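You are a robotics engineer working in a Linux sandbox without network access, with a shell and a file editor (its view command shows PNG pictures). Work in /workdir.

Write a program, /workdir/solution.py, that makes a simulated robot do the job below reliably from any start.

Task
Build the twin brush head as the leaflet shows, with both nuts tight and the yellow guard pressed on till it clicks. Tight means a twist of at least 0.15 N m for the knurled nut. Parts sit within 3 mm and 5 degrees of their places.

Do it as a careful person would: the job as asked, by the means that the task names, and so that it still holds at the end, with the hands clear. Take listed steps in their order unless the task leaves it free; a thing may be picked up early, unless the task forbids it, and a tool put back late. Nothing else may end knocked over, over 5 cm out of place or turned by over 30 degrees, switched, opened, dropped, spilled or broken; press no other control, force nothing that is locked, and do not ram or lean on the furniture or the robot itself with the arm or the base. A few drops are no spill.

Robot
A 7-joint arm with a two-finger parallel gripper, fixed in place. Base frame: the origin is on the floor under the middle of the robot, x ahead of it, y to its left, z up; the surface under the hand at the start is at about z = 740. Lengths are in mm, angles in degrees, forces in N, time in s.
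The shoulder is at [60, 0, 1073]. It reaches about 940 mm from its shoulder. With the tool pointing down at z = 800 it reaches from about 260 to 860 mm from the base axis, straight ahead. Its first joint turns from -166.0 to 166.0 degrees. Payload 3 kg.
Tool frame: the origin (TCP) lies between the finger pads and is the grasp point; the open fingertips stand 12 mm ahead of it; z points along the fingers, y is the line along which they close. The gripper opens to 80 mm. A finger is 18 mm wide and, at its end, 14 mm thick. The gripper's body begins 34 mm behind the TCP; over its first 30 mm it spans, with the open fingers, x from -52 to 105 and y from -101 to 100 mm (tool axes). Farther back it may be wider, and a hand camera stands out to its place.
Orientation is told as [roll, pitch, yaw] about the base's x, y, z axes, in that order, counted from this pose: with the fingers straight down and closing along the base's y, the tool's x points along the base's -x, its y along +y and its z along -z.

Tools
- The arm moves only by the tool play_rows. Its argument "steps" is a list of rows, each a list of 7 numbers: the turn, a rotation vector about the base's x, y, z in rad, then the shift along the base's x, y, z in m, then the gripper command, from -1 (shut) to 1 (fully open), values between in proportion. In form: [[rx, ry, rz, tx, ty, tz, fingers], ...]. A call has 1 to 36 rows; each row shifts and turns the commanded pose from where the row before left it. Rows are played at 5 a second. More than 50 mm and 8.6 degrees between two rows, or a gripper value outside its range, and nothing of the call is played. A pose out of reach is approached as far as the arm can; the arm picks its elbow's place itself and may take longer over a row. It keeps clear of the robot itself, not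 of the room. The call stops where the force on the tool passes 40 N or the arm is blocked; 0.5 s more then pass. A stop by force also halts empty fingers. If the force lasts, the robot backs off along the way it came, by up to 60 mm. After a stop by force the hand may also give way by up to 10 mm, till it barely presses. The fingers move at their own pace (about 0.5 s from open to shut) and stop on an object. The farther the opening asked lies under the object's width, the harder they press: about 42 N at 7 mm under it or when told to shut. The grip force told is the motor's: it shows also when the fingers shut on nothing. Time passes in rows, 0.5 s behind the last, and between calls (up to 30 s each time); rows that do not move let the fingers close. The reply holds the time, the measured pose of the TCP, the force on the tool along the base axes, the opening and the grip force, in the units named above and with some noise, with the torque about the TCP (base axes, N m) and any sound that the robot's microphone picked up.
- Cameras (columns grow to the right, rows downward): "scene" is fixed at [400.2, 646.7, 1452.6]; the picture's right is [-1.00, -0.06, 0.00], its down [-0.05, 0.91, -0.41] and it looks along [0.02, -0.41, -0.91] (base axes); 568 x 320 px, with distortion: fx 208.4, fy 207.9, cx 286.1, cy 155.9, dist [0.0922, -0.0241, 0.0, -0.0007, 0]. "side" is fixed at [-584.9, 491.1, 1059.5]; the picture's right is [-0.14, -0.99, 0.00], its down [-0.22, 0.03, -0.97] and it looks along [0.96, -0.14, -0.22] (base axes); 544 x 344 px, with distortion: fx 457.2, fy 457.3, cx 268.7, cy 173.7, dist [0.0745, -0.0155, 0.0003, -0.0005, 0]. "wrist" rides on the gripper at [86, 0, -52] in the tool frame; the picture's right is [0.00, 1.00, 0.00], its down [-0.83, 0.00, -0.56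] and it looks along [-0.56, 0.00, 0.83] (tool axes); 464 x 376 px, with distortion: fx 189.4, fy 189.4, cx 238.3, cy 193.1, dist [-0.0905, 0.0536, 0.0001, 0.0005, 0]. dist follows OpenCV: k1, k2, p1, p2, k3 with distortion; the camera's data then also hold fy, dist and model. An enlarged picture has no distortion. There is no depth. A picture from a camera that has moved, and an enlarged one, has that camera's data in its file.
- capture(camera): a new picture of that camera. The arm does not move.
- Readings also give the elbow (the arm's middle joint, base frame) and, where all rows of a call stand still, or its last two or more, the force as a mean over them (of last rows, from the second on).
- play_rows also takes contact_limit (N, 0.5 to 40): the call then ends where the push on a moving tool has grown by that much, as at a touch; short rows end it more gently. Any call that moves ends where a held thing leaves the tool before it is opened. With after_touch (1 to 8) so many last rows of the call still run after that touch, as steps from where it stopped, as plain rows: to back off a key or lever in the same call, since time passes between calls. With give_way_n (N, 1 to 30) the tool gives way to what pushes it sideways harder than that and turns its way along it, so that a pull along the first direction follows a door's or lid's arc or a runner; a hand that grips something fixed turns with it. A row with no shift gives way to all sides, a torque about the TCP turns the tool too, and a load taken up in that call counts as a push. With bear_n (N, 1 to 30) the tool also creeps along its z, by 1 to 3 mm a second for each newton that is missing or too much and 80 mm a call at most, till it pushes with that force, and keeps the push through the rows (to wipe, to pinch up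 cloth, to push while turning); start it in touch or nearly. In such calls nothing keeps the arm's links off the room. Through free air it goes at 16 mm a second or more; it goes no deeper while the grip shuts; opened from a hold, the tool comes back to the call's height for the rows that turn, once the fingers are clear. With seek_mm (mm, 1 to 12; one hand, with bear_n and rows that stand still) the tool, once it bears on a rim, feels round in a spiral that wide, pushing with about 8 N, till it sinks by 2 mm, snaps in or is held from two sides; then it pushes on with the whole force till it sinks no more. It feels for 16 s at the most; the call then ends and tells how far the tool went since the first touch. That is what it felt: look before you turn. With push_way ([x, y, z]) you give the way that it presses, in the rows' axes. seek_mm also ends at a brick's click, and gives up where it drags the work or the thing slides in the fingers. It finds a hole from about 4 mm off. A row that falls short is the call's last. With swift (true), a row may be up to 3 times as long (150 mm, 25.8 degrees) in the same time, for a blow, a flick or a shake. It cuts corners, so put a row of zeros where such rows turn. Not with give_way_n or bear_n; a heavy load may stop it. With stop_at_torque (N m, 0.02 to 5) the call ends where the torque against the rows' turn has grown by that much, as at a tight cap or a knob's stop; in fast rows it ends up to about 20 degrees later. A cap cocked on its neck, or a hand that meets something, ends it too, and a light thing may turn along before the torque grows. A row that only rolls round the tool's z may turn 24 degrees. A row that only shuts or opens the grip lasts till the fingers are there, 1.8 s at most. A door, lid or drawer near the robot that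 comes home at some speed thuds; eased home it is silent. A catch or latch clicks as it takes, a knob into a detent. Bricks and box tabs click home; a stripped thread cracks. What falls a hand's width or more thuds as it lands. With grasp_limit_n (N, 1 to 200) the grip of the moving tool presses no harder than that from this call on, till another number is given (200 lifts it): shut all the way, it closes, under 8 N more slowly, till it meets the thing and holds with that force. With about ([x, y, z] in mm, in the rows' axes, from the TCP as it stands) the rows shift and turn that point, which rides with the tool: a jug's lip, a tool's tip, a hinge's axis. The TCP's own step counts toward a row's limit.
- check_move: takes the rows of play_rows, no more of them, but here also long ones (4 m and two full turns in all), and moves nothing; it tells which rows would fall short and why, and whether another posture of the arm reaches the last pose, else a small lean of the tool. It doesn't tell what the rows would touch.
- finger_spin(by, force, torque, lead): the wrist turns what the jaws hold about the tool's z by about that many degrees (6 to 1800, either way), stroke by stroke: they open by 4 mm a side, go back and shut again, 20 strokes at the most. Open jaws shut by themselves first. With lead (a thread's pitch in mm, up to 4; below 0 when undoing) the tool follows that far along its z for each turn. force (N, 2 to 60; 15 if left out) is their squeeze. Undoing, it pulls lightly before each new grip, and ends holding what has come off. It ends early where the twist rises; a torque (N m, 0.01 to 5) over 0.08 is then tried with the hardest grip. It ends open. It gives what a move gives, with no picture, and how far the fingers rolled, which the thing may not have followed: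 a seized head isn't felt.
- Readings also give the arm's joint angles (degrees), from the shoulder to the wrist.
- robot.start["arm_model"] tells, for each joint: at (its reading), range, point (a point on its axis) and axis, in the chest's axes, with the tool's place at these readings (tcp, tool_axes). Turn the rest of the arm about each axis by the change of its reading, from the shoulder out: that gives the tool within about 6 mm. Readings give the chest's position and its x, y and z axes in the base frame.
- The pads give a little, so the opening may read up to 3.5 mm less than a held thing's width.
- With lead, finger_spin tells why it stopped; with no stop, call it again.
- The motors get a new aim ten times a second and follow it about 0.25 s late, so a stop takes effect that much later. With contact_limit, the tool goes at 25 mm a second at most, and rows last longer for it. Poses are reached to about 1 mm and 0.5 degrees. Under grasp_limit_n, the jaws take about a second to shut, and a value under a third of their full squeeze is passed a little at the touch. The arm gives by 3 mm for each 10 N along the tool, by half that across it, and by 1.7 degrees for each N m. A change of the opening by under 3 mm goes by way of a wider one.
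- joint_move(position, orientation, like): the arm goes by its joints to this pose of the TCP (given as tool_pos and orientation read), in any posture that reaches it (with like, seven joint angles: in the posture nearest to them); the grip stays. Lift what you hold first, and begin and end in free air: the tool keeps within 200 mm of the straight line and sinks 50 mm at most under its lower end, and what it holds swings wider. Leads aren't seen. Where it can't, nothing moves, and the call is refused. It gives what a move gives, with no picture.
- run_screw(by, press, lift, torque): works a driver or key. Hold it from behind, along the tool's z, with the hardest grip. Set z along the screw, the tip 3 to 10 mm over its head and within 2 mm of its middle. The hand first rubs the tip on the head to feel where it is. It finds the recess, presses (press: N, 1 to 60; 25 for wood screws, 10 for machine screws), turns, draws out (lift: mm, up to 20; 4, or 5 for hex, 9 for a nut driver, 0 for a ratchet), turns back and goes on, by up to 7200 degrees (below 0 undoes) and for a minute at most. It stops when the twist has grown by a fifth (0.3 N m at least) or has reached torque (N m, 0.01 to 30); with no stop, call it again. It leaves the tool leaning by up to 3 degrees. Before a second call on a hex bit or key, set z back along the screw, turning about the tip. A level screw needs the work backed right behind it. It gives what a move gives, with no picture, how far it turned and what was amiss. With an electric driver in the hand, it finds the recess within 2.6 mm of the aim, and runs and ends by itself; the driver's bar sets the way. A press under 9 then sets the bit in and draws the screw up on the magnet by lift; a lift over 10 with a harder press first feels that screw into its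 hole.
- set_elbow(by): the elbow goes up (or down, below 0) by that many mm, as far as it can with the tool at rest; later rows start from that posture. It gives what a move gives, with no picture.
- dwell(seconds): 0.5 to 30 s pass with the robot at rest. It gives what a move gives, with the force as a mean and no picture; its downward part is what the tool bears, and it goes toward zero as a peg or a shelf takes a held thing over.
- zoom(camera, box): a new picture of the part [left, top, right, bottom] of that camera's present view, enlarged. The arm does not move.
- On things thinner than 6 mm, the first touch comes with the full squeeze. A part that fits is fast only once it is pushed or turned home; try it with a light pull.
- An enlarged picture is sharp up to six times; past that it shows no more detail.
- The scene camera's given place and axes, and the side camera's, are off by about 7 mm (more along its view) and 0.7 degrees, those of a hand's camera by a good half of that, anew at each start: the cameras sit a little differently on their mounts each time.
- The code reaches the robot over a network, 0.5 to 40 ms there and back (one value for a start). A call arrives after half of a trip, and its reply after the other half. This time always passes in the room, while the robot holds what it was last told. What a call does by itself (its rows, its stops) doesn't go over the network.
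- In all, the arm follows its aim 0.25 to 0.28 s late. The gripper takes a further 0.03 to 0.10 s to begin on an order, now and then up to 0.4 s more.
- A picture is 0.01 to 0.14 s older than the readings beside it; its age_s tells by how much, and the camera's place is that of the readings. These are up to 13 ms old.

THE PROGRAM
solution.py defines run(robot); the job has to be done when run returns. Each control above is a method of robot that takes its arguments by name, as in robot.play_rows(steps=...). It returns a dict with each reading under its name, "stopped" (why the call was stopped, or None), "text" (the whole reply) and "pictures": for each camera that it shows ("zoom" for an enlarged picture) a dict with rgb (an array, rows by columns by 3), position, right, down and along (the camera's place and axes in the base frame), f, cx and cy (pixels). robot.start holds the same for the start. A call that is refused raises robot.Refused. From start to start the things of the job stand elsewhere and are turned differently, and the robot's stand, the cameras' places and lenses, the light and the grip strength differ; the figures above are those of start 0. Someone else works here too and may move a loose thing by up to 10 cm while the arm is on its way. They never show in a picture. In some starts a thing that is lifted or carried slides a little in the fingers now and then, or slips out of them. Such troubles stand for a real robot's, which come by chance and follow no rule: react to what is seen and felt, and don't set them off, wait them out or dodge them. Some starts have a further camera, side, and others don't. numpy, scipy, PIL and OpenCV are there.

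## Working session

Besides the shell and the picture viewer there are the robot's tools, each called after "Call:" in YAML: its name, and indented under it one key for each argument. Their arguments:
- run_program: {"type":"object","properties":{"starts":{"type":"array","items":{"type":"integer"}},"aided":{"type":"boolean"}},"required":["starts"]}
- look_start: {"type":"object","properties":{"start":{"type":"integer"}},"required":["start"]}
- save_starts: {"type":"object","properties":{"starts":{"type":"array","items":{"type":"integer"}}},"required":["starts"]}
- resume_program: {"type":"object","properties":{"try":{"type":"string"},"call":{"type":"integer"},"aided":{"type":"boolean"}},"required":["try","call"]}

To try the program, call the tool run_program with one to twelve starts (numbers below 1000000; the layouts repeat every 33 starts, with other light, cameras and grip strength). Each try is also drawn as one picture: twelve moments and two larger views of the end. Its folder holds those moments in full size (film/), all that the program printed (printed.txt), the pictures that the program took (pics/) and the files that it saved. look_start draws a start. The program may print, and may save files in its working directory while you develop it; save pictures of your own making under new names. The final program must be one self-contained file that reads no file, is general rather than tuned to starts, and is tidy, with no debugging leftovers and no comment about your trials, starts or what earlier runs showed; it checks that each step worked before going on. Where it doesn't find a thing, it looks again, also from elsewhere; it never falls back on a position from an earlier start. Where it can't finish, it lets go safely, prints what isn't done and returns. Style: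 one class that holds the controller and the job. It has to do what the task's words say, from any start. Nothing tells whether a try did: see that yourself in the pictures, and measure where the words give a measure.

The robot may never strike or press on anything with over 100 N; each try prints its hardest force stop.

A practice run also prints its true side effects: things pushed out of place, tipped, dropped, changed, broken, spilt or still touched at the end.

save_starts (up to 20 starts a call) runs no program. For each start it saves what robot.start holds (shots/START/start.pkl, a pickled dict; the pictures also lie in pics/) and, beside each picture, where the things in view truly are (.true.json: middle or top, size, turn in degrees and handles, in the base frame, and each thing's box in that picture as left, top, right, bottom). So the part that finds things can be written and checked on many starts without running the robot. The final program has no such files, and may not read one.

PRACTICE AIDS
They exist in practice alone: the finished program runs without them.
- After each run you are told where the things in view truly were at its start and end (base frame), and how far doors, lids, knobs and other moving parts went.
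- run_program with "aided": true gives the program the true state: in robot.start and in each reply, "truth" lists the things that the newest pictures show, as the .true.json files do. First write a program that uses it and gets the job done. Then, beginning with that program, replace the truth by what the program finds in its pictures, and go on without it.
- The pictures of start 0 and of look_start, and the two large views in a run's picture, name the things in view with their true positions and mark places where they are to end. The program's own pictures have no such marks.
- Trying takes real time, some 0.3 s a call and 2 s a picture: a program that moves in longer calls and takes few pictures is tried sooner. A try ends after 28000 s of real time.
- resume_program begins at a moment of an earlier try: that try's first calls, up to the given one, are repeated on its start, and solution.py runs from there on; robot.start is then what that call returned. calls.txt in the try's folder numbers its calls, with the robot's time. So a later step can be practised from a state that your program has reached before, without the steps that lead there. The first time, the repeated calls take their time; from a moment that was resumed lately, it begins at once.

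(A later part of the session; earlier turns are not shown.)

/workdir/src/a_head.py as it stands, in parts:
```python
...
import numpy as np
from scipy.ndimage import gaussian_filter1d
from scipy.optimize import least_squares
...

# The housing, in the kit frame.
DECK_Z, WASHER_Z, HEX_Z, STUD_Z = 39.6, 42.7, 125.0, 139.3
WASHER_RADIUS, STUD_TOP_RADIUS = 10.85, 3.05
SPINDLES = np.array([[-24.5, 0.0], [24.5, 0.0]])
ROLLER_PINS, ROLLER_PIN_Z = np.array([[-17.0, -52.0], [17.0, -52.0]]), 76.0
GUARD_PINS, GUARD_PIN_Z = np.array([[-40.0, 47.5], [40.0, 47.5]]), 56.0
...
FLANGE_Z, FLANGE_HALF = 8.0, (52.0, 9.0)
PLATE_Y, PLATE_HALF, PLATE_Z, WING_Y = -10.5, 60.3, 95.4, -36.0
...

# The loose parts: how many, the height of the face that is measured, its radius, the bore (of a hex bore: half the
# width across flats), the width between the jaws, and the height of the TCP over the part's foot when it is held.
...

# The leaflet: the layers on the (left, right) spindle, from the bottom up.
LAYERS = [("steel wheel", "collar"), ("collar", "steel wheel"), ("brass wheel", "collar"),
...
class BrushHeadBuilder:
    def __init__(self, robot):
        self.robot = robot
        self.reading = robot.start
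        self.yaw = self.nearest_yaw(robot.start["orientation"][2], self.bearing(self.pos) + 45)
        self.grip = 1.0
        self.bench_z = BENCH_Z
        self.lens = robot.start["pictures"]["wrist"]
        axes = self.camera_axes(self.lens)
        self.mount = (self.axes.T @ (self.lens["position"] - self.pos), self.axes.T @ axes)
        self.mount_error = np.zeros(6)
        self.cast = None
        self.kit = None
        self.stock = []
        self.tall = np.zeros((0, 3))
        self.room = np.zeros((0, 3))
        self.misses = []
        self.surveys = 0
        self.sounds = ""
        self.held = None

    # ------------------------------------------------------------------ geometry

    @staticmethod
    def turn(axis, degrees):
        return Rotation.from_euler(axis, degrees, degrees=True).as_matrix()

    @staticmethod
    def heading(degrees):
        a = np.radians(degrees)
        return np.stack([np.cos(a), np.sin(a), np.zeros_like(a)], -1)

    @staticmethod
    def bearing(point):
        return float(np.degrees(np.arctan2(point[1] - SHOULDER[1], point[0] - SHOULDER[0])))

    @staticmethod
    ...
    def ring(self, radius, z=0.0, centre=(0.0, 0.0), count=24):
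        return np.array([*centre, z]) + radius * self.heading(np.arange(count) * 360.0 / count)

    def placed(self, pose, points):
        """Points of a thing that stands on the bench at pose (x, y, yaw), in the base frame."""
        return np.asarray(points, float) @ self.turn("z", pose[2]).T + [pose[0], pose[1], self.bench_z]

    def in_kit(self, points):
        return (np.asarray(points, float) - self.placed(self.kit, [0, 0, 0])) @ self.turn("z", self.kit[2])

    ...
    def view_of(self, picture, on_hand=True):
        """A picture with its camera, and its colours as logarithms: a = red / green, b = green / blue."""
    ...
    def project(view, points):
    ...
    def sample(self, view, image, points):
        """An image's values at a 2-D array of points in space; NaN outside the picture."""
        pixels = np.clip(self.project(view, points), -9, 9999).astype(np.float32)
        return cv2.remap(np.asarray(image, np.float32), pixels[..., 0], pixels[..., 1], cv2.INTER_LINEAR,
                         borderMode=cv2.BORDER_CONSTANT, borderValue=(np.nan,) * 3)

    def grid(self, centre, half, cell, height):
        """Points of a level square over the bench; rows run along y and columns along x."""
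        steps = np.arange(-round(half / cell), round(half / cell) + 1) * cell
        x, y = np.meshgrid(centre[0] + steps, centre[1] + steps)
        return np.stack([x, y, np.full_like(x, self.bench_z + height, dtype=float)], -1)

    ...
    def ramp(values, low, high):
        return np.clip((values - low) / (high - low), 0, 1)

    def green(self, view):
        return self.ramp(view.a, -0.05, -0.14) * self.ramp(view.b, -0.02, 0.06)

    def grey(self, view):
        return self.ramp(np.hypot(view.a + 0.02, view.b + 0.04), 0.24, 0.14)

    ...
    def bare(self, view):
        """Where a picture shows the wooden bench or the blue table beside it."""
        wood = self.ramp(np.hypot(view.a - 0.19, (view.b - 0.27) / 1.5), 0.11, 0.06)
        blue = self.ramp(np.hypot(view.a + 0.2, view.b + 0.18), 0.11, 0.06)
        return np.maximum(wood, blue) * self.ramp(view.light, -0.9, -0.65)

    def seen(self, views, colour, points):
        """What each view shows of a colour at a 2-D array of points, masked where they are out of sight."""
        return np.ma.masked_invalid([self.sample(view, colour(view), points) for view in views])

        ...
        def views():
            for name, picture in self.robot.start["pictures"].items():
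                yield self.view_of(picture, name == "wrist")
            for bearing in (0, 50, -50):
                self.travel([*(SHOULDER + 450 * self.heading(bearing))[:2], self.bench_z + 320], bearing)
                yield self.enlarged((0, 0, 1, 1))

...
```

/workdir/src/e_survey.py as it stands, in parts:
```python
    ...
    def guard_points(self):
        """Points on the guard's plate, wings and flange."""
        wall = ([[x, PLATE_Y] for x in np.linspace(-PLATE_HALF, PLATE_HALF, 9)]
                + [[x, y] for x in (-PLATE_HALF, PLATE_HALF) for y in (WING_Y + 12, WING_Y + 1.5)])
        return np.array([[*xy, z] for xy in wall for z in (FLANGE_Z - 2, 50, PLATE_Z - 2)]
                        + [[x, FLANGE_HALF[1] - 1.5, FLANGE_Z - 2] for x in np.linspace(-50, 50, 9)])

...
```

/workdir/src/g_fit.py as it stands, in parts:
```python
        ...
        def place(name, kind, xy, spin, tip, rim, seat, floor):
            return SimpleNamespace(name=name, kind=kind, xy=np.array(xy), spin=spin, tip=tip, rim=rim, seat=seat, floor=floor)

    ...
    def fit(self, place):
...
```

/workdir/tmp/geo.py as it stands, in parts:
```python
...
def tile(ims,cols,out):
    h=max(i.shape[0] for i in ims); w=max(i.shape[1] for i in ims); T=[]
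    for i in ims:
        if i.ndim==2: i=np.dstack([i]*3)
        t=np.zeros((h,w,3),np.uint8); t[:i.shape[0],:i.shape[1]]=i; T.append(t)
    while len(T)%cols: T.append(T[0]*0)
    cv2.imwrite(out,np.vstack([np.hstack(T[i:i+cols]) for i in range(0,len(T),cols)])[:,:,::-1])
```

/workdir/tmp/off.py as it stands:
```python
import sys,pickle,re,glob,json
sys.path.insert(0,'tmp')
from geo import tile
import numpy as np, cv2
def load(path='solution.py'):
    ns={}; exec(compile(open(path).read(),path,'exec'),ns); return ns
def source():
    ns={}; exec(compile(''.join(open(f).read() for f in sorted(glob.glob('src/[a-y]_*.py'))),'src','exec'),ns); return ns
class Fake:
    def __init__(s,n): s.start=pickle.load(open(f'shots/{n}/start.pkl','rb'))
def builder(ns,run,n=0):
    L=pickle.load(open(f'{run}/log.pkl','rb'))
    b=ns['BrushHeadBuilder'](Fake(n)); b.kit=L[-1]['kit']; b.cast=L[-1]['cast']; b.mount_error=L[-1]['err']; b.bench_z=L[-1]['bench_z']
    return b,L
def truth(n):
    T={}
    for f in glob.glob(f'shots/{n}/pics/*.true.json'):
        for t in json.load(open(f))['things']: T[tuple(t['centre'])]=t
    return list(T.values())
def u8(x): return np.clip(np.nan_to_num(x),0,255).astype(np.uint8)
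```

```bash
cd /workdir && python3 - <<'E'
p='src/a_head.py'; s=open(p).read()
a=s.index('# The loose parts'); e=s.index('# The leaflet:')
s=s[:a]+'''# The loose parts: the height and radius of the face that is measured, the bore (of a hex bore: half the width across
# flats), the width between the jaws, the TCP's height over the part's foot when held, the profile (radius, height).
WHEEL = SimpleNamespace(height=14.0, face=11.23, bore=6.44, hexagon=True, width=57.0, hold=15.5,
                        profile=((6.9, 0), (11.2, 0), (28, 2), (28, 12), (11.2, 14), (6.9, 14)))
PARTS = {
    "guard": SimpleNamespace(height=8.0, face=54.0, bore=4.4, hexagon=False, width=3.0, hold=95.0),
    "steel wheel": WHEEL, "brass wheel": WHEEL, "red wheel": WHEEL,
    "roller": SimpleNamespace(height=40.0, face=11.0, bore=4.4, hexagon=False, width=22.0, hold=39.0,
                              chamfers=(0.5, 0.5), profile=((4.7, 0), (11, 0), (11, 40), (4.7, 40))),
    "nut": SimpleNamespace(height=21.0, face=12.0, bore=4.27, hexagon=False, width=24.0, hold=20.0, chamfers=(0.5, 0.27),
                           profile=((4.5, 0), (10.5, 0), (10.5, 6.2), (12, 6.2), (12, 21), (4.5, 21))),
    "collar": SimpleNamespace(height=14.0, face=11.94, bore=6.44, hexagon=True, width=24.0, hold=15.5,
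                              profile=((6.9, 0), (12, 0), (12, 14), (6.9, 14))),
}

'''+s[e:]
s=s.replace('''# The housing, in the kit frame.
''','''# The housing, in the kit frame.
BLOCKS = (((-67, -65, 0), (67, 57, 39.6)), ((-80, -67, 0), (80, 59, 6)))
''')
s=s.replace('''    @staticmethod
    def bearing(point):''','''    @staticmethod
    def unit(vectors):
        return vectors / np.maximum(np.linalg.norm(vectors, axis=-1, keepdims=True), 1e-9)

    @staticmethod
    def bearing(point):''')
s=s.replace('''        self.stock = []
''','''        self.stock = []
        self.fitted = []
        self.chance = np.random.default_rng(0)
''')
open(p,'w').write(s)
E
git init -q 2>/dev/null; cp -r src tmp/src_v1
mv src/g_fit.py src/j_fit.py; mv src/f_pick.py src/h_pick.py
cat > src/f_solid.py <<'E'

    # ------------------------------------------------------------------ what is in the way

    @staticmethod
    def filled(low, high, spacing=5.0):
        """Points that fill a box."""
        steps = [np.linspace(a, b, int(np.ceil((b - a) / spacing)) + 1) for a, b in zip(low, high)]
        return np.stack(np.meshgrid(*steps), -1).reshape(-1, 3)

    def drum(self, radius, bottom, top, centre=(0.0, 0.0)):
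        """Points that fill an upright cylinder."""
        return np.vstack([self.ring(r, z, centre, int(1.4 * r) + 3) for r in np.arange(radius, 0, -5.0)
                          for z in np.linspace(bottom, top, int((top - bottom) / 5) + 2)])

    def body(self, kind):
        """Points that fill a part, from its foot."""
        if kind != "guard":
            return self.drum(PARTS[kind].width / 2, 0, PARTS[kind].height)
        x, y = FLANGE_HALF
        return np.vstack([self.filled((-PLATE_HALF, PLATE_Y, 0), (PLATE_HALF, PLATE_Y, PLATE_Z)),
                          self.filled((-x, -y, 0), (x, y, FLANGE_Z))]
                         + [self.filled((end, WING_Y, 0), (end, PLATE_Y, PLATE_Z)) for end in (-PLATE_HALF, PLATE_HALF)])

    def solids(self, but=None):
        """Points that fill the housing, what is fitted to it and the parts of the stock."""
        kit = ([self.filled(*block) for block in BLOCKS]
               + [self.drum(7, DECK_Z, HEX_Z, xy) for xy in SPINDLES] + [self.drum(4, HEX_Z, STUD_Z, xy) for xy in SPINDLES]
               + [self.drum(4, DECK_Z, ROLLER_PIN_Z, xy) for xy in ROLLER_PINS]
               + [self.drum(4, DECK_Z, GUARD_PIN_Z, xy) for xy in GUARD_PINS]
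               + [self.body(place.kind) + [*place.xy, place.seat] for place in self.fitted])
        return np.vstack([self.placed(self.kit, np.vstack(kit))]
                         + [self.placed(part.pose, self.body(part.kind)) for part in self.stock
                            if part is not but and part.score > SURE])
E
cat > src/g_stray.py <<'E'

    # ------------------------------------------------------------------ parts that lie anyhow

    def paint(self, view, kind):
        """Where a view may show a part of a kind, from whichever side."""
        red, yellow = self.red(view), self.yellow(view)
        if kind in ("guard", "brass wheel", "red wheel"):
            return red if kind == "red wheel" else yellow
        deck = self.green(view) * self.ramp(view.light, -1.3, -1.0)
        plain = np.maximum(1 - np.max([self.bare(view), deck, red, yellow], 0), self.grey(view) * (1 - deck))
        dark, light = {"steel wheel": (-9, -8), "collar": (0.15, -0.25), "nut": (-1.2, -0.7), "roller": (-0.6, -0.3)}[kind]
        return plain * self.ramp(view.light, dark, light)

    def rims(self, kind):
        """Points, tangents and the two surface normals along the edges of a round part that is seen from +x."""
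        profile = np.array(PARTS[kind].profile) - [0, PARTS[kind].height / 2]
        spokes, up = self.ring(1, count=16), np.array([0.0, 0.0, 1.0])
        slopes = self.unit(np.diff(profile, axis=0))
        normals = [rise * spokes - run * up for run, rise in slopes[[0, *range(len(slopes)), -1]]]
        rims = [(r * spokes + z * up, np.cross(up, spokes), np.stack(normals[k:k + 2], 1))
                for k, (r, z) in enumerate(profile)]
        for (r, low), (other, high) in zip(profile, profile[1:]):
            if r == other:
                line = self.filled((0, r, low + 1), (0, r, high - 1), 3)
                count = 2 * len(line)
                rims.append((np.vstack([line, line * [1, -1, 1]]), np.tile(up, (count, 1)), np.tile([1.0, 0, 0], (count, 2, 1))))
        return [np.concatenate(column) for column in zip(*rims)]

    def judge(self, view, kind, blur):
        """A function that tells how well poses (middles, axes) of a part agree with a view blurred by some mm."""
        blur *= view.focal[0] / (view.place[2] - self.bench_z)
        paint = cv2.GaussianBlur(self.paint(view, kind).astype(np.float32), (0, 0), blur)

        def spread(middles, axes, points):
            return middles[:, None] + points @ axes.transpose(0, 2, 1)

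        def painted(*pose):
            return np.nan_to_num(self.sample(view, paint, spread(*pose))).mean(1)

        if kind == "guard":
            return lambda middles, axes: painted(middles, axes, self.guard_points() - self.middle_of(kind))
        radius, half = PARTS[kind].width / 2, PARTS[kind].height / 2
        inside = np.vstack([self.ring(r, z, count=10) for r in (0.65 * radius, radius - 2) for z in (2 - half, 0, half - 2)])
        outside = np.vstack([self.ring(radius + 2, count=20)] + [self.filled((0, y, -half), (0, y, half))
                                                                 for y in (-radius - 2, radius + 2)])
        outside[:20, 2] = -(half + 2) * np.sign(outside[:20, 0])
        points, tangents, normals = self.rims(kind)
        slopes = np.gradient(cv2.GaussianBlur(np.log(view.rgb + 8), (0, 0), blur) * blur, axis=(1, 0))

        def agreement(middles, axes):
            up, ray = axes[..., 2], self.unit(view.place - middles)
            side = self.unit(np.cross(up, ray))
            axes = np.stack([np.cross(side, up), side, up], 2)
            sight = np.einsum("nij,ni->nj", axes, ray)
            shown = np.einsum("mkj,nj->nmk", normals, sight).max(2) > 0.1
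            edge = spread(middles, axes, points)
            along = self.unit(self.project(view, spread(middles, axes, points + tangents / 2)) - self.project(view, edge))
            right, down = (np.nan_to_num(self.sample(view, slope, edge)) for slope in slopes)
            crossing = (np.linalg.norm(right * along[..., 1:] - down * along[..., :1], axis=2)
                        - np.linalg.norm(right * along[..., :1] + down * along[..., 1:], axis=2))
            edges = np.sum(np.tanh(np.maximum(crossing, 0) / 0.1) * shown, 1) / shown.sum(1)
            facing = axes * np.stack([np.ones(len(up)), np.ones(len(up)), np.sign(sight[:, 2])], 1)[:, None]
            return 0.6 * painted(middles, axes, inside) - 0.4 * painted(middles, facing, outside) + 0.6 * edges

        return agreement

    @staticmethod
    def middle_of(kind):
        return np.array([0, PLATE_Y, PLATE_Z / 2] if kind == "guard" else [0, 0, PARTS[kind].height / 2])

    def fit_stray(self, views, kind, voxels, taken):
        """The pose at which a part of a kind agrees best with the views, among voxels and clear of what is 'taken'."""
        size = 40 if kind == "guard" else PARTS[kind].width / 2
        probes = (self.body(kind) - self.middle_of(kind))[::len(self.body(kind)) // 24]
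        judges = {blur: [self.judge(view, kind, blur) for view in views] for blur in (2.5, 1.0, 0.4)}

        def best_of(middles, axes, blur, count):
            points = middles[:, None] + probes @ axes.transpose(0, 2, 1)
            clash = np.isfinite(taken.query(middles[:, None] + 0.7 * (points - middles[:, None]), distance_upper_bound=3.5)[0])
            sunk = np.maximum(self.bench_z - 1 - points[..., 2].min(1), 0)
            scores = np.mean([judge(middles, axes) for judge in judges[blur]], 0) - clash.mean(1) - sunk / 20
            order = np.argsort(-scores)[:count]
            return middles[order], axes[order], scores[order]

        def refine(middles, axes, stages):
            for blur, step in stages:
                picks = np.arange(240) % len(middles)
                jitter = step * self.chance.normal(size=(2, 240, 3)) * (np.arange(240) >= len(middles))[:, None]
                middles, axes, scores = best_of(middles[picks] + 0.6 * jitter[0],
                                                Rotation.from_rotvec(jitter[1] / size).as_matrix() @ axes[picks], blur, 20)
            return SimpleNamespace(kind=kind, middle=middles[0], axes=axes[0], score=scores[0])

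        shown = np.sort(self.seen(views, lambda view: self.paint(view, kind), voxels.reshape(len(voxels), -1, 3)).filled(0), 0)
        hull = gaussian_filter(shown[:2].mean(0).reshape(voxels.shape[:3]), size / 12)
        odds = hull.ravel().astype(float) ** 4 * np.isinf(taken.query(voxels.reshape(-1, 3), distance_upper_bound=7)[0])
        if odds.max() < 0.2 ** 4:
            return SimpleNamespace(kind=kind, score=0.0)
        middles = self.chance.choice(voxels.reshape(-1, 3), 1200, p=odds / odds.sum())
        middles, axes, _ = best_of(middles, Rotation.random(1200, random_state=self.chance).as_matrix(), 2.5, 60)
        fine = [(1.0, step) for step in (2, 1.5, 1)] + [(0.4, step) for step in (1, 0.7, 0.5, 0.3)]
        coarse = [(2.5, size * share) for share in (0.35, 0.3, 0.25, 0.2, 0.15, 0.1)]
        fits = [refine(middles, axes, coarse + fine)]
        turns = {"nut": [("x", 180)], "guard": [("x", 180), ("y", 180), ("z", 180)]}.get(kind, [])
        fits += [refine(fits[0].middle[None], (fits[0].axes @ self.turn(*turn))[None], coarse * (kind == "guard") + fine)
                 for turn in turns]
        return max(fits, key=lambda fit: fit.score)
E
sed -i 's/^from scipy.ndimage import gaussian_filter1d/from scipy.ndimage import gaussian_filter, gaussian_filter1d/; s/^CELL = 2.0 .*/&\nSURE = 0.45                                # the score from which a part counts as found/' src/a_head.py
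cat > tmp/s1.py <<'E'
import sys,time; sys.path.insert(0,'tmp')
from off import *
ns=source(); np.set_printoptions(suppress=True,precision=1,linewidth=200); ims=[]
K={'red nylon wheel':'red wheel','guide roller':'roller','spacer collar':'collar','knurled nut':'nut'}
for n in (2,5,7,10,11,13,14,15):
    b,L=builder(ns,f'runs/017_start{n}')
    idx=[i for i,l in enumerate(L) if isinstance(l['tag'],tuple)]
    T=L[0]['truth']
    for i in idx[::3]:
        t=L[i]['tag'][1]; c=np.array(t['centre']); views=[b.view_of(L[j]['pic']) for j in (i,i+1,i+2)]
        b.stock=[ns['SimpleNamespace'](kind=K.get(x['name'],'steel wheel'),pose=np.array([*x['centre'][:2],0]),score=1) for x in T if x['tilt']<3 and x['centre'][2]<762 and x['centre'][2]>740 and 'guard' not in x['name']]
        taken=ns['cKDTree'](b.solids())
        vox=np.stack([b.grid(c+[5,-7,0],36,4,z) for z in range(4,50,4)])
        t0=time.time(); F=[b.fit_stray(views,k,vox,taken) for k in ns['PARTS'] if k!='guard']
        f=max(F,key=lambda f:f.score)
        print(n,i,K[t['name']],t['tilt'],'|',f.kind,(f.middle-c),round(np.degrees(np.arccos(f.axes[2,2]))),' '.join(f'{x.kind[:2]}{x.score:.2f}' for x in F),f'{time.time()-t0:.1f}s')
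        v=views[1]; im=u8((v.rgb/255)**.7*255)
        for u in b.project(v,f.middle+b.rims(f.kind)[0]@f.axes.T): cv2.circle(im,tuple(np.rint(u).astype(int)),2,(255,0,255),-1)
        h,w=im.shape[:2]; ims.append(cv2.resize(im[h//6:-h//6,w//6:-w//6],(220,190),interpolation=cv2.INTER_AREA))
tile(ims,6,'tmp/v.png')
E
python3 tmp/s1.py
```

```text
2 60 red wheel 9 | red wheel [1.  0.5 0.2] 169 st0.43 br0.00 re1.01 ro0.54 nu0.72 co0.51 5.6s
2 63 roller 90 | roller [0.2 0.3 1.3] 89 st0.52 br0.00 re0.00 ro1.04 nu0.75 co0.40 5.2s
5 60 red wheel 15 | red wheel [-0.  -0.4  0.2] 16 st0.39 br0.00 re1.00 ro0.60 nu0.75 co0.63 5.7s
5 63 roller 76 | roller [-0.5  0.   1. ] 77 st0.64 br0.00 re0.00 ro1.13 nu0.74 co0.58 4.9s
7 60 roller 90 | roller [-0.4  0.2  1. ] 89 st0.53 br0.00 re0.00 ro1.05 nu0.67 co0.52 5.1s
7 63 roller 90 | roller [-0.6  0.8  0.9] 89 st0.56 br0.00 re0.00 ro1.07 nu0.73 co0.55 5.1s
10 60 red wheel 23 | red wheel [ 0.2 -2.1  1.2] 26 st0.35 br0.00 re0.96 ro0.50 nu0.66 co0.51 5.7s
10 63 roller 90 | roller [ 0.4 -0.8  1.1] 89 st0.57 br0.00 re0.00 ro1.11 nu0.73 co0.62 4.5s
11 60 red wheel 26 | red wheel [0.8 1.1 0.7] 151 st0.38 br0.00 re0.99 ro0.54 nu0.71 co0.57 5.2s
13 60 roller 90 | roller [ 0.  -0.4  0.9] 89 st0.45 br0.50 re0.00 ro1.01 nu0.71 co0.31 5.2s
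14 60 collar 90 | collar [-0.3 -0.   1.3] 90 st0.30 br0.00 re0.00 ro0.48 nu0.52 co1.12 4.0s
14 63 red wheel 46 | red wheel [ 0.5 -0.1  1.2] 131 st0.00 br0.00 re0.95 ro0.37 nu0.48 co0.58 4.0s
14 66 roller 90 | brass wheel [ 3.8 14.2 29.9] 87 st0.00 br0.63 re0.00 ro0.00 nu0.00 co0.00 2.0s
14 69 nut 17 | brass wheel [  3.5 -46.   24.4] 64 st0.00 br0.53 re0.00 ro0.00 nu0.00 co0.00 1.9s
15 60 roller 90 | roller [0.3 0.8 0.2] 90 st0.51 br0.00 re0.00 ro1.10 nu0.70 co0.00 3.8s
15 63 roller 90 | roller [-0.1  0.4  0.9] 90 st0.50 br0.00 re0.00 ro1.12 nu0.72 co0.00 3.9s
15 66 nut 90 | nut [ 0.4  1.5 -0.9] 6 st0.34 br0.00 re0.00 ro0.58 nu0.70 co0.42 4.4s
15 69 nut 90 | nut [-0.2  2.   1.1] 10 st0.32 br0.00 re0.00 ro0.61 nu0.71 co0.41 4.5s
```

View /workdir/tmp/v.png

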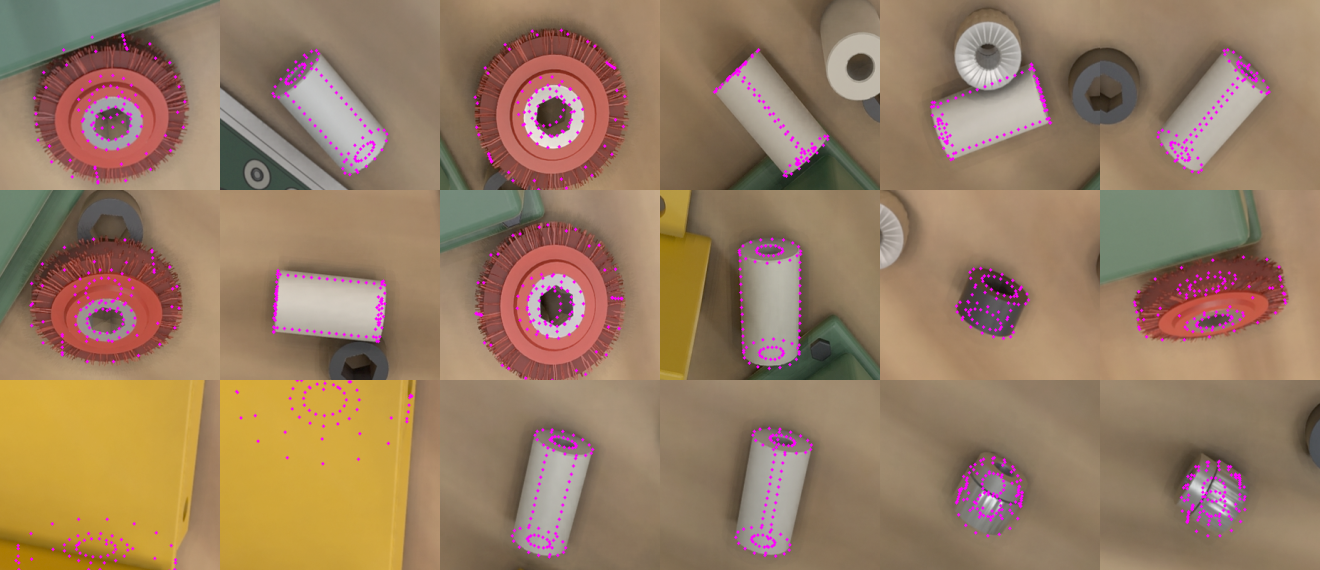

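```bash
cd /workdir && python3 - <<'E'
p='src/g_stray.py'; s=open(p).read()
a=s.index("        middles = self.chance.choice("); 
s=s[:a]+'''        middles = self.chance.choice(voxels.reshape(-1, 3), 1200, p=odds / odds.sum())
        turns = Rotation.random(1200, random_state=self.chance).as_matrix()
        fine = [(1.0, step) for step in (2, 1.5, 1)] + [(0.4, step) for step in (1, 0.7, 0.5, 0.3)]
        coarse = [(2.5, size * share) for share in (0.35, 0.3, 0.25, 0.2, 0.15, 0.1)]
        first = refine(*best_of(middles, turns, 2.5, 60)[:2], coarse + fine)
        fits = [first]
        if kind == "guard":
            fits += [refine(first.middle[None], (first.axes @ self.turn(axis, 180))[None], coarse + fine) for axis in "xyz"]
        elif kind in ("nut", "collar") and first.score > 0.4:
            middles = first.middle + self.chance.normal(size=(1200, 3))
            for chosen in (np.abs(turns[:, 2, 2]) < 0.4, np.abs(turns[:, 2, 2]) > 0.7):
                fits.append(refine(*best_of(middles[chosen], turns[chosen], 1.0, 30)[:2], fine))
                if kind == "nut":
                    fits.append(refine(fits[-1].middle[None], (fits[-1].axes @ self.turn("x", 180))[None], fine))
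        self.fits = fits
        return max(fits, key=lambda fit: fit.score)
'''
open(p,'w').write(s)
E
cat > tmp/s2.py <<'E'
import sys,time; sys.path.insert(0,'tmp')
from off import *
ns=source(); np.set_printoptions(suppress=True,precision=1,linewidth=200); ims=[]
b,L=builder(ns,f'runs/017_start15'); T=L[0]['truth']
for i in (66,69):
  for rep in range(2):
    t=L[i]['tag'][1]; c=np.array(t['centre']); views=[b.view_of(L[j]['pic']) for j in (i,i+1,i+2)]
    taken=ns['cKDTree'](b.solids()); vox=np.stack([b.grid(c+[5,-7,0],36,4,z) for z in range(4,50,4)])
    f=b.fit_stray(views,'nut',vox,taken)
    print(' | '.join(f'{x.score:.2f} {x.axes[:,2]} {x.middle-c}' for x in b.fits))
  for v in views:
    im=u8((v.rgb/255)**.7*255)
    for u in b.project(v,f.middle+b.rims(f.kind)[0][:96]@f.axes.T): cv2.circle(im,tuple(np.rint(u).astype(int)),1,(255,0,255),-1)
    h,w=im.shape[:2]; ims.append(cv2.resize(im[h//3:-h//4,w//3:-w//3],(220,220),interpolation=cv2.INTER_AREA))
tile(ims,6,'tmp/v.png')
E
python3 tmp/s2.py
```

```text
0.69 [-0.   0.2 -1. ] [0.1 1.6 1.5] | 0.81 [0.7 0.7 0. ] [0.4 0.6 0.2] | 0.70 [-0.7 -0.7 -0.1] [0.5 1.1 0.6] | 0.70 [ 0.  -0.1  1. ] [ 0.5  1.6 -0.6] | 0.69 [ 0.   0.2 -1. ] [0.5 2.2 0.3]
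0.69 [-0.   0.2 -1. ] [0.5 1.9 0.8] | 0.80 [0.7 0.7 0.1] [0.5 0.6 0.8] | 0.70 [-0.6 -0.8 -0.1] [0.5 1.2 0.4] | 0.70 [-0.  -0.1  1. ] [ 0.9  1.9 -1.4] | 0.69 [-0.   0.2 -1. ] [0.1 1.7 1.3]
0.70 [ 0.2  0.2 -1. ] [-0.7  2.   1.4] | 0.79 [-0.4  0.9  0.2] [-0.6  2.1  1.6] | 0.72 [ 0.4 -0.9 -0.1] [-0.3  1.8  1.3] | 0.70 [-0.   0.3 -1. ] [-1.   2.7  1.5] | 0.71 [-0.1 -0.2  1. ] [-0.4  2.3  0.8]
0.70 [-0.   0.3 -1. ] [-1.2  2.9  0.9] | 0.78 [-0.4  0.9  0.2] [-0.4  1.9  1.4] | 0.72 [ 0.4 -0.9 -0.2] [-0.5  1.9  1.2] | 0.71 [-0.1 -0.2  1. ] [0.4 3.2 0.3] | 0.70 [ 0.   0.3 -1. ] [-1.   2.8  1.2]
```

View /workdir/tmp/v.png

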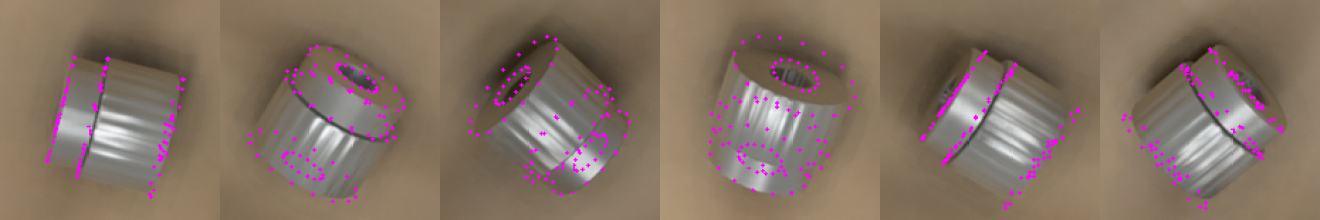

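```bash
cd /workdir && python3 - <<'E'
p='src/g_stray.py'; s=open(p).read()
s=s.replace('''inside = np.vstack([self.ring(r, z, count=10) for r in (0.65 * radius, radius - 2) for z in (2 - half, 0, half - 2)])''','''core = 4.5 if kind == "nut" else 2.0
        inside = np.vstack([self.ring(r, z, count=10) for r in (0.6 * radius, radius - core) for z in (core - half, 0, half - core)])''')
s=s.replace("/ 0.1) * shown","/ 0.06) * shown")
open(p,'w').write(s)
E
python3 tmp/s2.py; cat > tmp/s3.py <<'E'
import sys,time; sys.path.insert(0,'tmp')
from off import *
ns=source(); np.set_printoptions(suppress=True,precision=1,linewidth=200); ims=[]
K={'red nylon wheel':'red wheel','guide roller':'roller','spacer collar':'collar','knurled nut':'nut','brass wire wheel':'brass wheel'}
for n in (2,5,7,10,11,13,14,15):
    b,L=builder(ns,f'runs/017_start{n}')
    views=[b.view_of(l['pic']) for l in L if l['tag']=='housing']
    T=L[0]['truth']
    b.stock=[ns['SimpleNamespace'](kind=K.get(x['name'],'steel wheel'),pose=np.array([*x['centre'][:2],0]),score=1) for x in T if x['tilt']<3 and x['centre'][2]<762 and x['centre'][2]>740 and 'guard' not in x['name']]
    taken=ns['cKDTree'](b.solids())
    vox=np.stack([b.grid(b.kit,108,4,z) for z in range(4,160,4)])
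    t0=time.time(); F=[b.fit_stray(views,k,vox,taken) for k in ns['PARTS'] if k!='guard']
    print(n,f'{time.time()-t0:.0f}s',' '.join(f'{x.kind[:2]}{x.score:.2f}'+(str(b.in_kit(x.middle).round()) if x.score>.6 else '') for x in F))
    print('    truth',[(x['name'],b.in_kit(x['centre']).round().tolist(),x['tilt']) for x in T if np.abs(b.in_kit(x['centre'])[:2]).max()<120])
E
python3 tmp/s3.py
```

```text
0.83 [-0.   0.3 -1. ] [1.4 1.  2.3] | 0.86 [ 0.7 -0.7 -0.2] [-0.4  0.6  5.2] | 0.85 [-0.7  0.7  0.2] [0.3 0.5 4.1] | 0.84 [-0.   0.2 -1. ] [1.5 0.8 2.1] | 0.84 [-0.  -0.2  1. ] [1.7 1.2 1.3]
0.84 [ 0.   0.2 -1. ] [1.5 0.7 2.5] | 0.87 [ 0.6 -0.7 -0.3] [0.6 0.1 4. ] | 0.85 [-0.7  0.7  0.2] [0.5 0.4 4. ] | 0.84 [-0.   0.2 -1. ] [1.3 0.9 2.2] | 0.83 [ 0. -0.  1.] [ 0.6 -0.   0.5]
0.83 [ 0.7  0.2 -0.7] [0.4 0.7 4.7] | 0.91 [-0.4  0.9  0.1] [-0.3  1.2  0.8] | 0.86 [ 0.4 -0.9 -0. ] [0.3 0.5 1.4] | 0.82 [ 0.3  0.2 -0.9] [-0.9  1.1  2.9] | 0.83 [-0.  -0.2  1. ] [-0.7  2.4  3. ]
0.84 [ 0.6  0.4 -0.7] [0.6 0.7 5.1] | 0.86 [ 0.4 -0.9 -0. ] [0.3 0.6 1.8] | 0.93 [-0.4  0.9 -0. ] [0.4 0.4 1.1] | 0.83 [ 0.6  0.4 -0.7] [0.3 0.5 5.6] | 0.83 [-0.  -0.2  1. ] [-0.4  2.3  4. ]
2 10s st0.50 br0.54 re0.85[-103.   -2.    9.] ro0.49 nu0.83[-105.   -2.   12.] co0.60[-106.   -1.    8.]
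    truth [('spacer collar', [88.0, -81.0, 7.0], 0), ('red nylon wheel', [-104.0, -3.0, 9.0], 9)]
5 9s st0.51 br0.00 re0.76[ -53. -116.   12.] ro0.90[ 97. -63.  15.] nu0.72[103. -62.  18.] co0.96[55.  7. 47.]
    truth [('spacer collar', [-79.0, -88.0, 7.0], 0), ('spacer collar', [55.0, 8.0, 47.0], 0), ('red nylon wheel', [-54.0, -116.0, 12.0], 15), ('spacer collar', [70.0, -101.0, 7.0], 0), ('guide roller', [96.0, -102.0, 20.0], 0), ('guide roller', [96.0, -62.0, 15.0], 76)]
7 8s st0.42 br0.00 re0.00 ro0.78[133.  -7.  12.] nu0.54 co0.57
    truth [('spacer collar', [105.0, -39.0, 7.0], 0), ('spacer collar', [107.0, 93.0, 7.0], 0)]
10 9s st0.42 br0.00 re0.77[-108.   -6.   16.] ro0.93[ 27. -25.  60.] nu0.81[ 26. -25.  70.] co0.59
    truth [('spacer collar', [109.0, -17.0, 6.0], 0), ('spacer collar', [87.0, -103.0, 6.0], 0), ('spacer collar', [-96.0, -29.0, 6.0], 180), ('red nylon wheel', [-110.0, -7.0, 15.0], 23), ('spacer collar', [-12.0, 115.0, 6.0], 0), ('guide roller', [26.0, -24.0, 59.0], 0)]
11 11s st0.46 br0.44 re0.89[-107.  -62.   17.] ro0.93[21. 22. 60.] nu0.79[22. 22. 70.] co0.57
    truth [('spacer collar', [-101.0, 20.0, 6.0], 0), ('spacer collar', [-117.0, -46.0, 6.0], 0), ('red nylon wheel', [-106.0, -63.0, 16.0], 26), ('spacer collar', [107.0, 6.0, 6.0], 0), ('guide roller', [21.0, 22.0, 59.0], 0), ('knurled nut', [115.0, -61.0, 9.0], 180)]
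13 12s st0.58 br0.00 re0.53 ro0.89[102. -56.  12.] nu0.71[ 97. -50.  15.] co0.47
    truth [('red nylon wheel', [-110.0, -47.0, 7.0], 0), ('red nylon wheel', [27.0, 113.0, 7.0], 0), ('guide roller', [102.0, -55.0, 11.0], 90)]
14 11s st0.47 br0.00 re0.99[-90. -46.  24.] ro0.46 nu0.51 co0.44
    truth [('red nylon wheel', [-90.0, -46.0, 24.0], 46)]
15 12s st0.36 br0.46 re0.54 ro0.50 nu0.62[-109.  -24.   23.] co0.48
    truth [('spacer collar', [47.0, -108.0, 7.0], 0), ('spacer collar', [119.0, -66.0, 7.0], 0), ('red nylon wheel', [-116.0, -24.0, 7.0], 0)]
```

```bash
cd /workdir && python3 - <<'E'
p='src/g_stray.py'; s=open(p).read()
s=s.replace('''core = 4.5 if kind == "nut" else 2.0
        inside = np.vstack([self.ring(r, z, count=10) for r in (0.6 * radius, radius - core) for z in (core - half, 0, half - core)])''','''inside = np.vstack([self.ring(r, z, count=10) for r in (0.6 * radius, radius - 2) for z in (2 - half, 0, half - 2)])''')
s=s.replace('''        return [np.concatenate(column) for column in zip(*rims)]''','''        if kind == "nut":
            front = self.heading(np.linspace(-40, 40, 7))
            rims += [(12 * front + z * up, np.tile(up, (7, 1)), np.stack([front, front], 1)) for z in (-2, 3, 8)]
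        return [np.concatenate(column) for column in zip(*rims)]''')
open(p,'w').write(s)
E
python3 tmp/s2.py; sed -i 's|/ 0.06) \* shown|/ 0.1) * shown|' src/g_stray.py; echo; python3 tmp/s2.py
```

```text
0.72 [-0.   0.2 -1. ] [1.4 1.2 2.6] | 0.86 [0.7 0.7 0.1] [0.5 0.6 0.8] | 0.76 [-0.7 -0.7  0. ] [-0.5  0.9  1.8] | 0.73 [ 0.   0.2 -1. ] [0.7 1.3 2.9] | 0.72 [ 0.  -0.1  1. ] [ 0.5  1.2 -1. ]
0.72 [-0.   0.2 -1. ] [1.5 1.  2.4] | 0.85 [0.7 0.7 0.1] [0.2 0.5 0.5] | 0.75 [-0.6 -0.8 -0.1] [0.4 1.3 0.2] | 0.72 [ 0.   0.2 -1. ] [1.  1.4 2.7] | 0.72 [-0.1  0.   1. ] [ 1.  -0.2  1. ]
0.73 [ 0.2  0.2 -1. ] [-0.5  2.   1.1] | 0.83 [-0.4  0.9  0.2] [-0.5  2.2  1.1] | 0.78 [ 0.4 -0.9 -0.1] [-0.5  2.1  1.4] | 0.73 [ 0.3  0.3 -0.9] [-0.3  1.2  2.5] | 0.74 [-0.3 -0.3  0.9] [-0.6  1.6  1.9]
0.73 [ 0.3  0.3 -0.9] [-0.2  1.1  1.7] | 0.78 [ 0.4 -0.9 -0.1] [-0.5  2.   1.8] | 0.83 [-0.4  0.9  0.2] [-0.4  2.2  1.3] | 0.73 [ 0.3  0.3 -0.9] [-0.4  1.1  1.9] | 0.74 [-0.3 -0.3  0.9] [-0.8  2.6  2. ]

0.67 [-0.   0.2 -1. ] [0.2 1.8 1.4] | 0.78 [0.7 0.7 0.1] [0.4 0.7 1. ] | 0.70 [-0.7 -0.7 -0.1] [0.5 1.3 0.4] | 0.67 [-0.1  0.1 -1. ] [0.5 0.3 2.2] | 0.67 [-0.1 -0.2  1. ] [ 0.7  1.8 -0.3]
0.67 [-0.   0.2 -1. ] [1.4 1.  1.8] | 0.79 [0.7 0.7 0. ] [0.4 0.4 0.5] | 0.70 [-0.7 -0.8 -0. ] [0.4 1.1 0.4] | 0.67 [ 0.   0.2 -1. ] [1.  1.1 3.2] | 0.67 [ 0.1 -0.1  1. ] [ 0.4  1.5 -0.6]
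0.67 [ 0.2  0.3 -0.9] [-0.5  1.9  1.7] | 0.78 [-0.4  0.9  0.2] [-0.5  2.1  1.2] | 0.73 [ 0.4 -0.9 -0.1] [-0.8  2.1  1.6] | 0.67 [ 0.2  0.2 -1. ] [-0.5  1.8  1.2] | 0.68 [-0.1 -0.1  1. ] [-0.3  2.2  0.9]
0.68 [ 0.1  0.3 -0.9] [-0.8  2.5  2.1] | 0.77 [-0.5  0.9  0.2] [-0.9  1.9  1.8] | 0.73 [ 0.4 -0.9 -0.1] [-0.4  1.8  1.6] | 0.67 [ 0.2  0.3 -0.9] [-0.4  2.1  1.4] | 0.68 [-0.1 -0.2  1. ] [-0.3  1.6  1.9]
```

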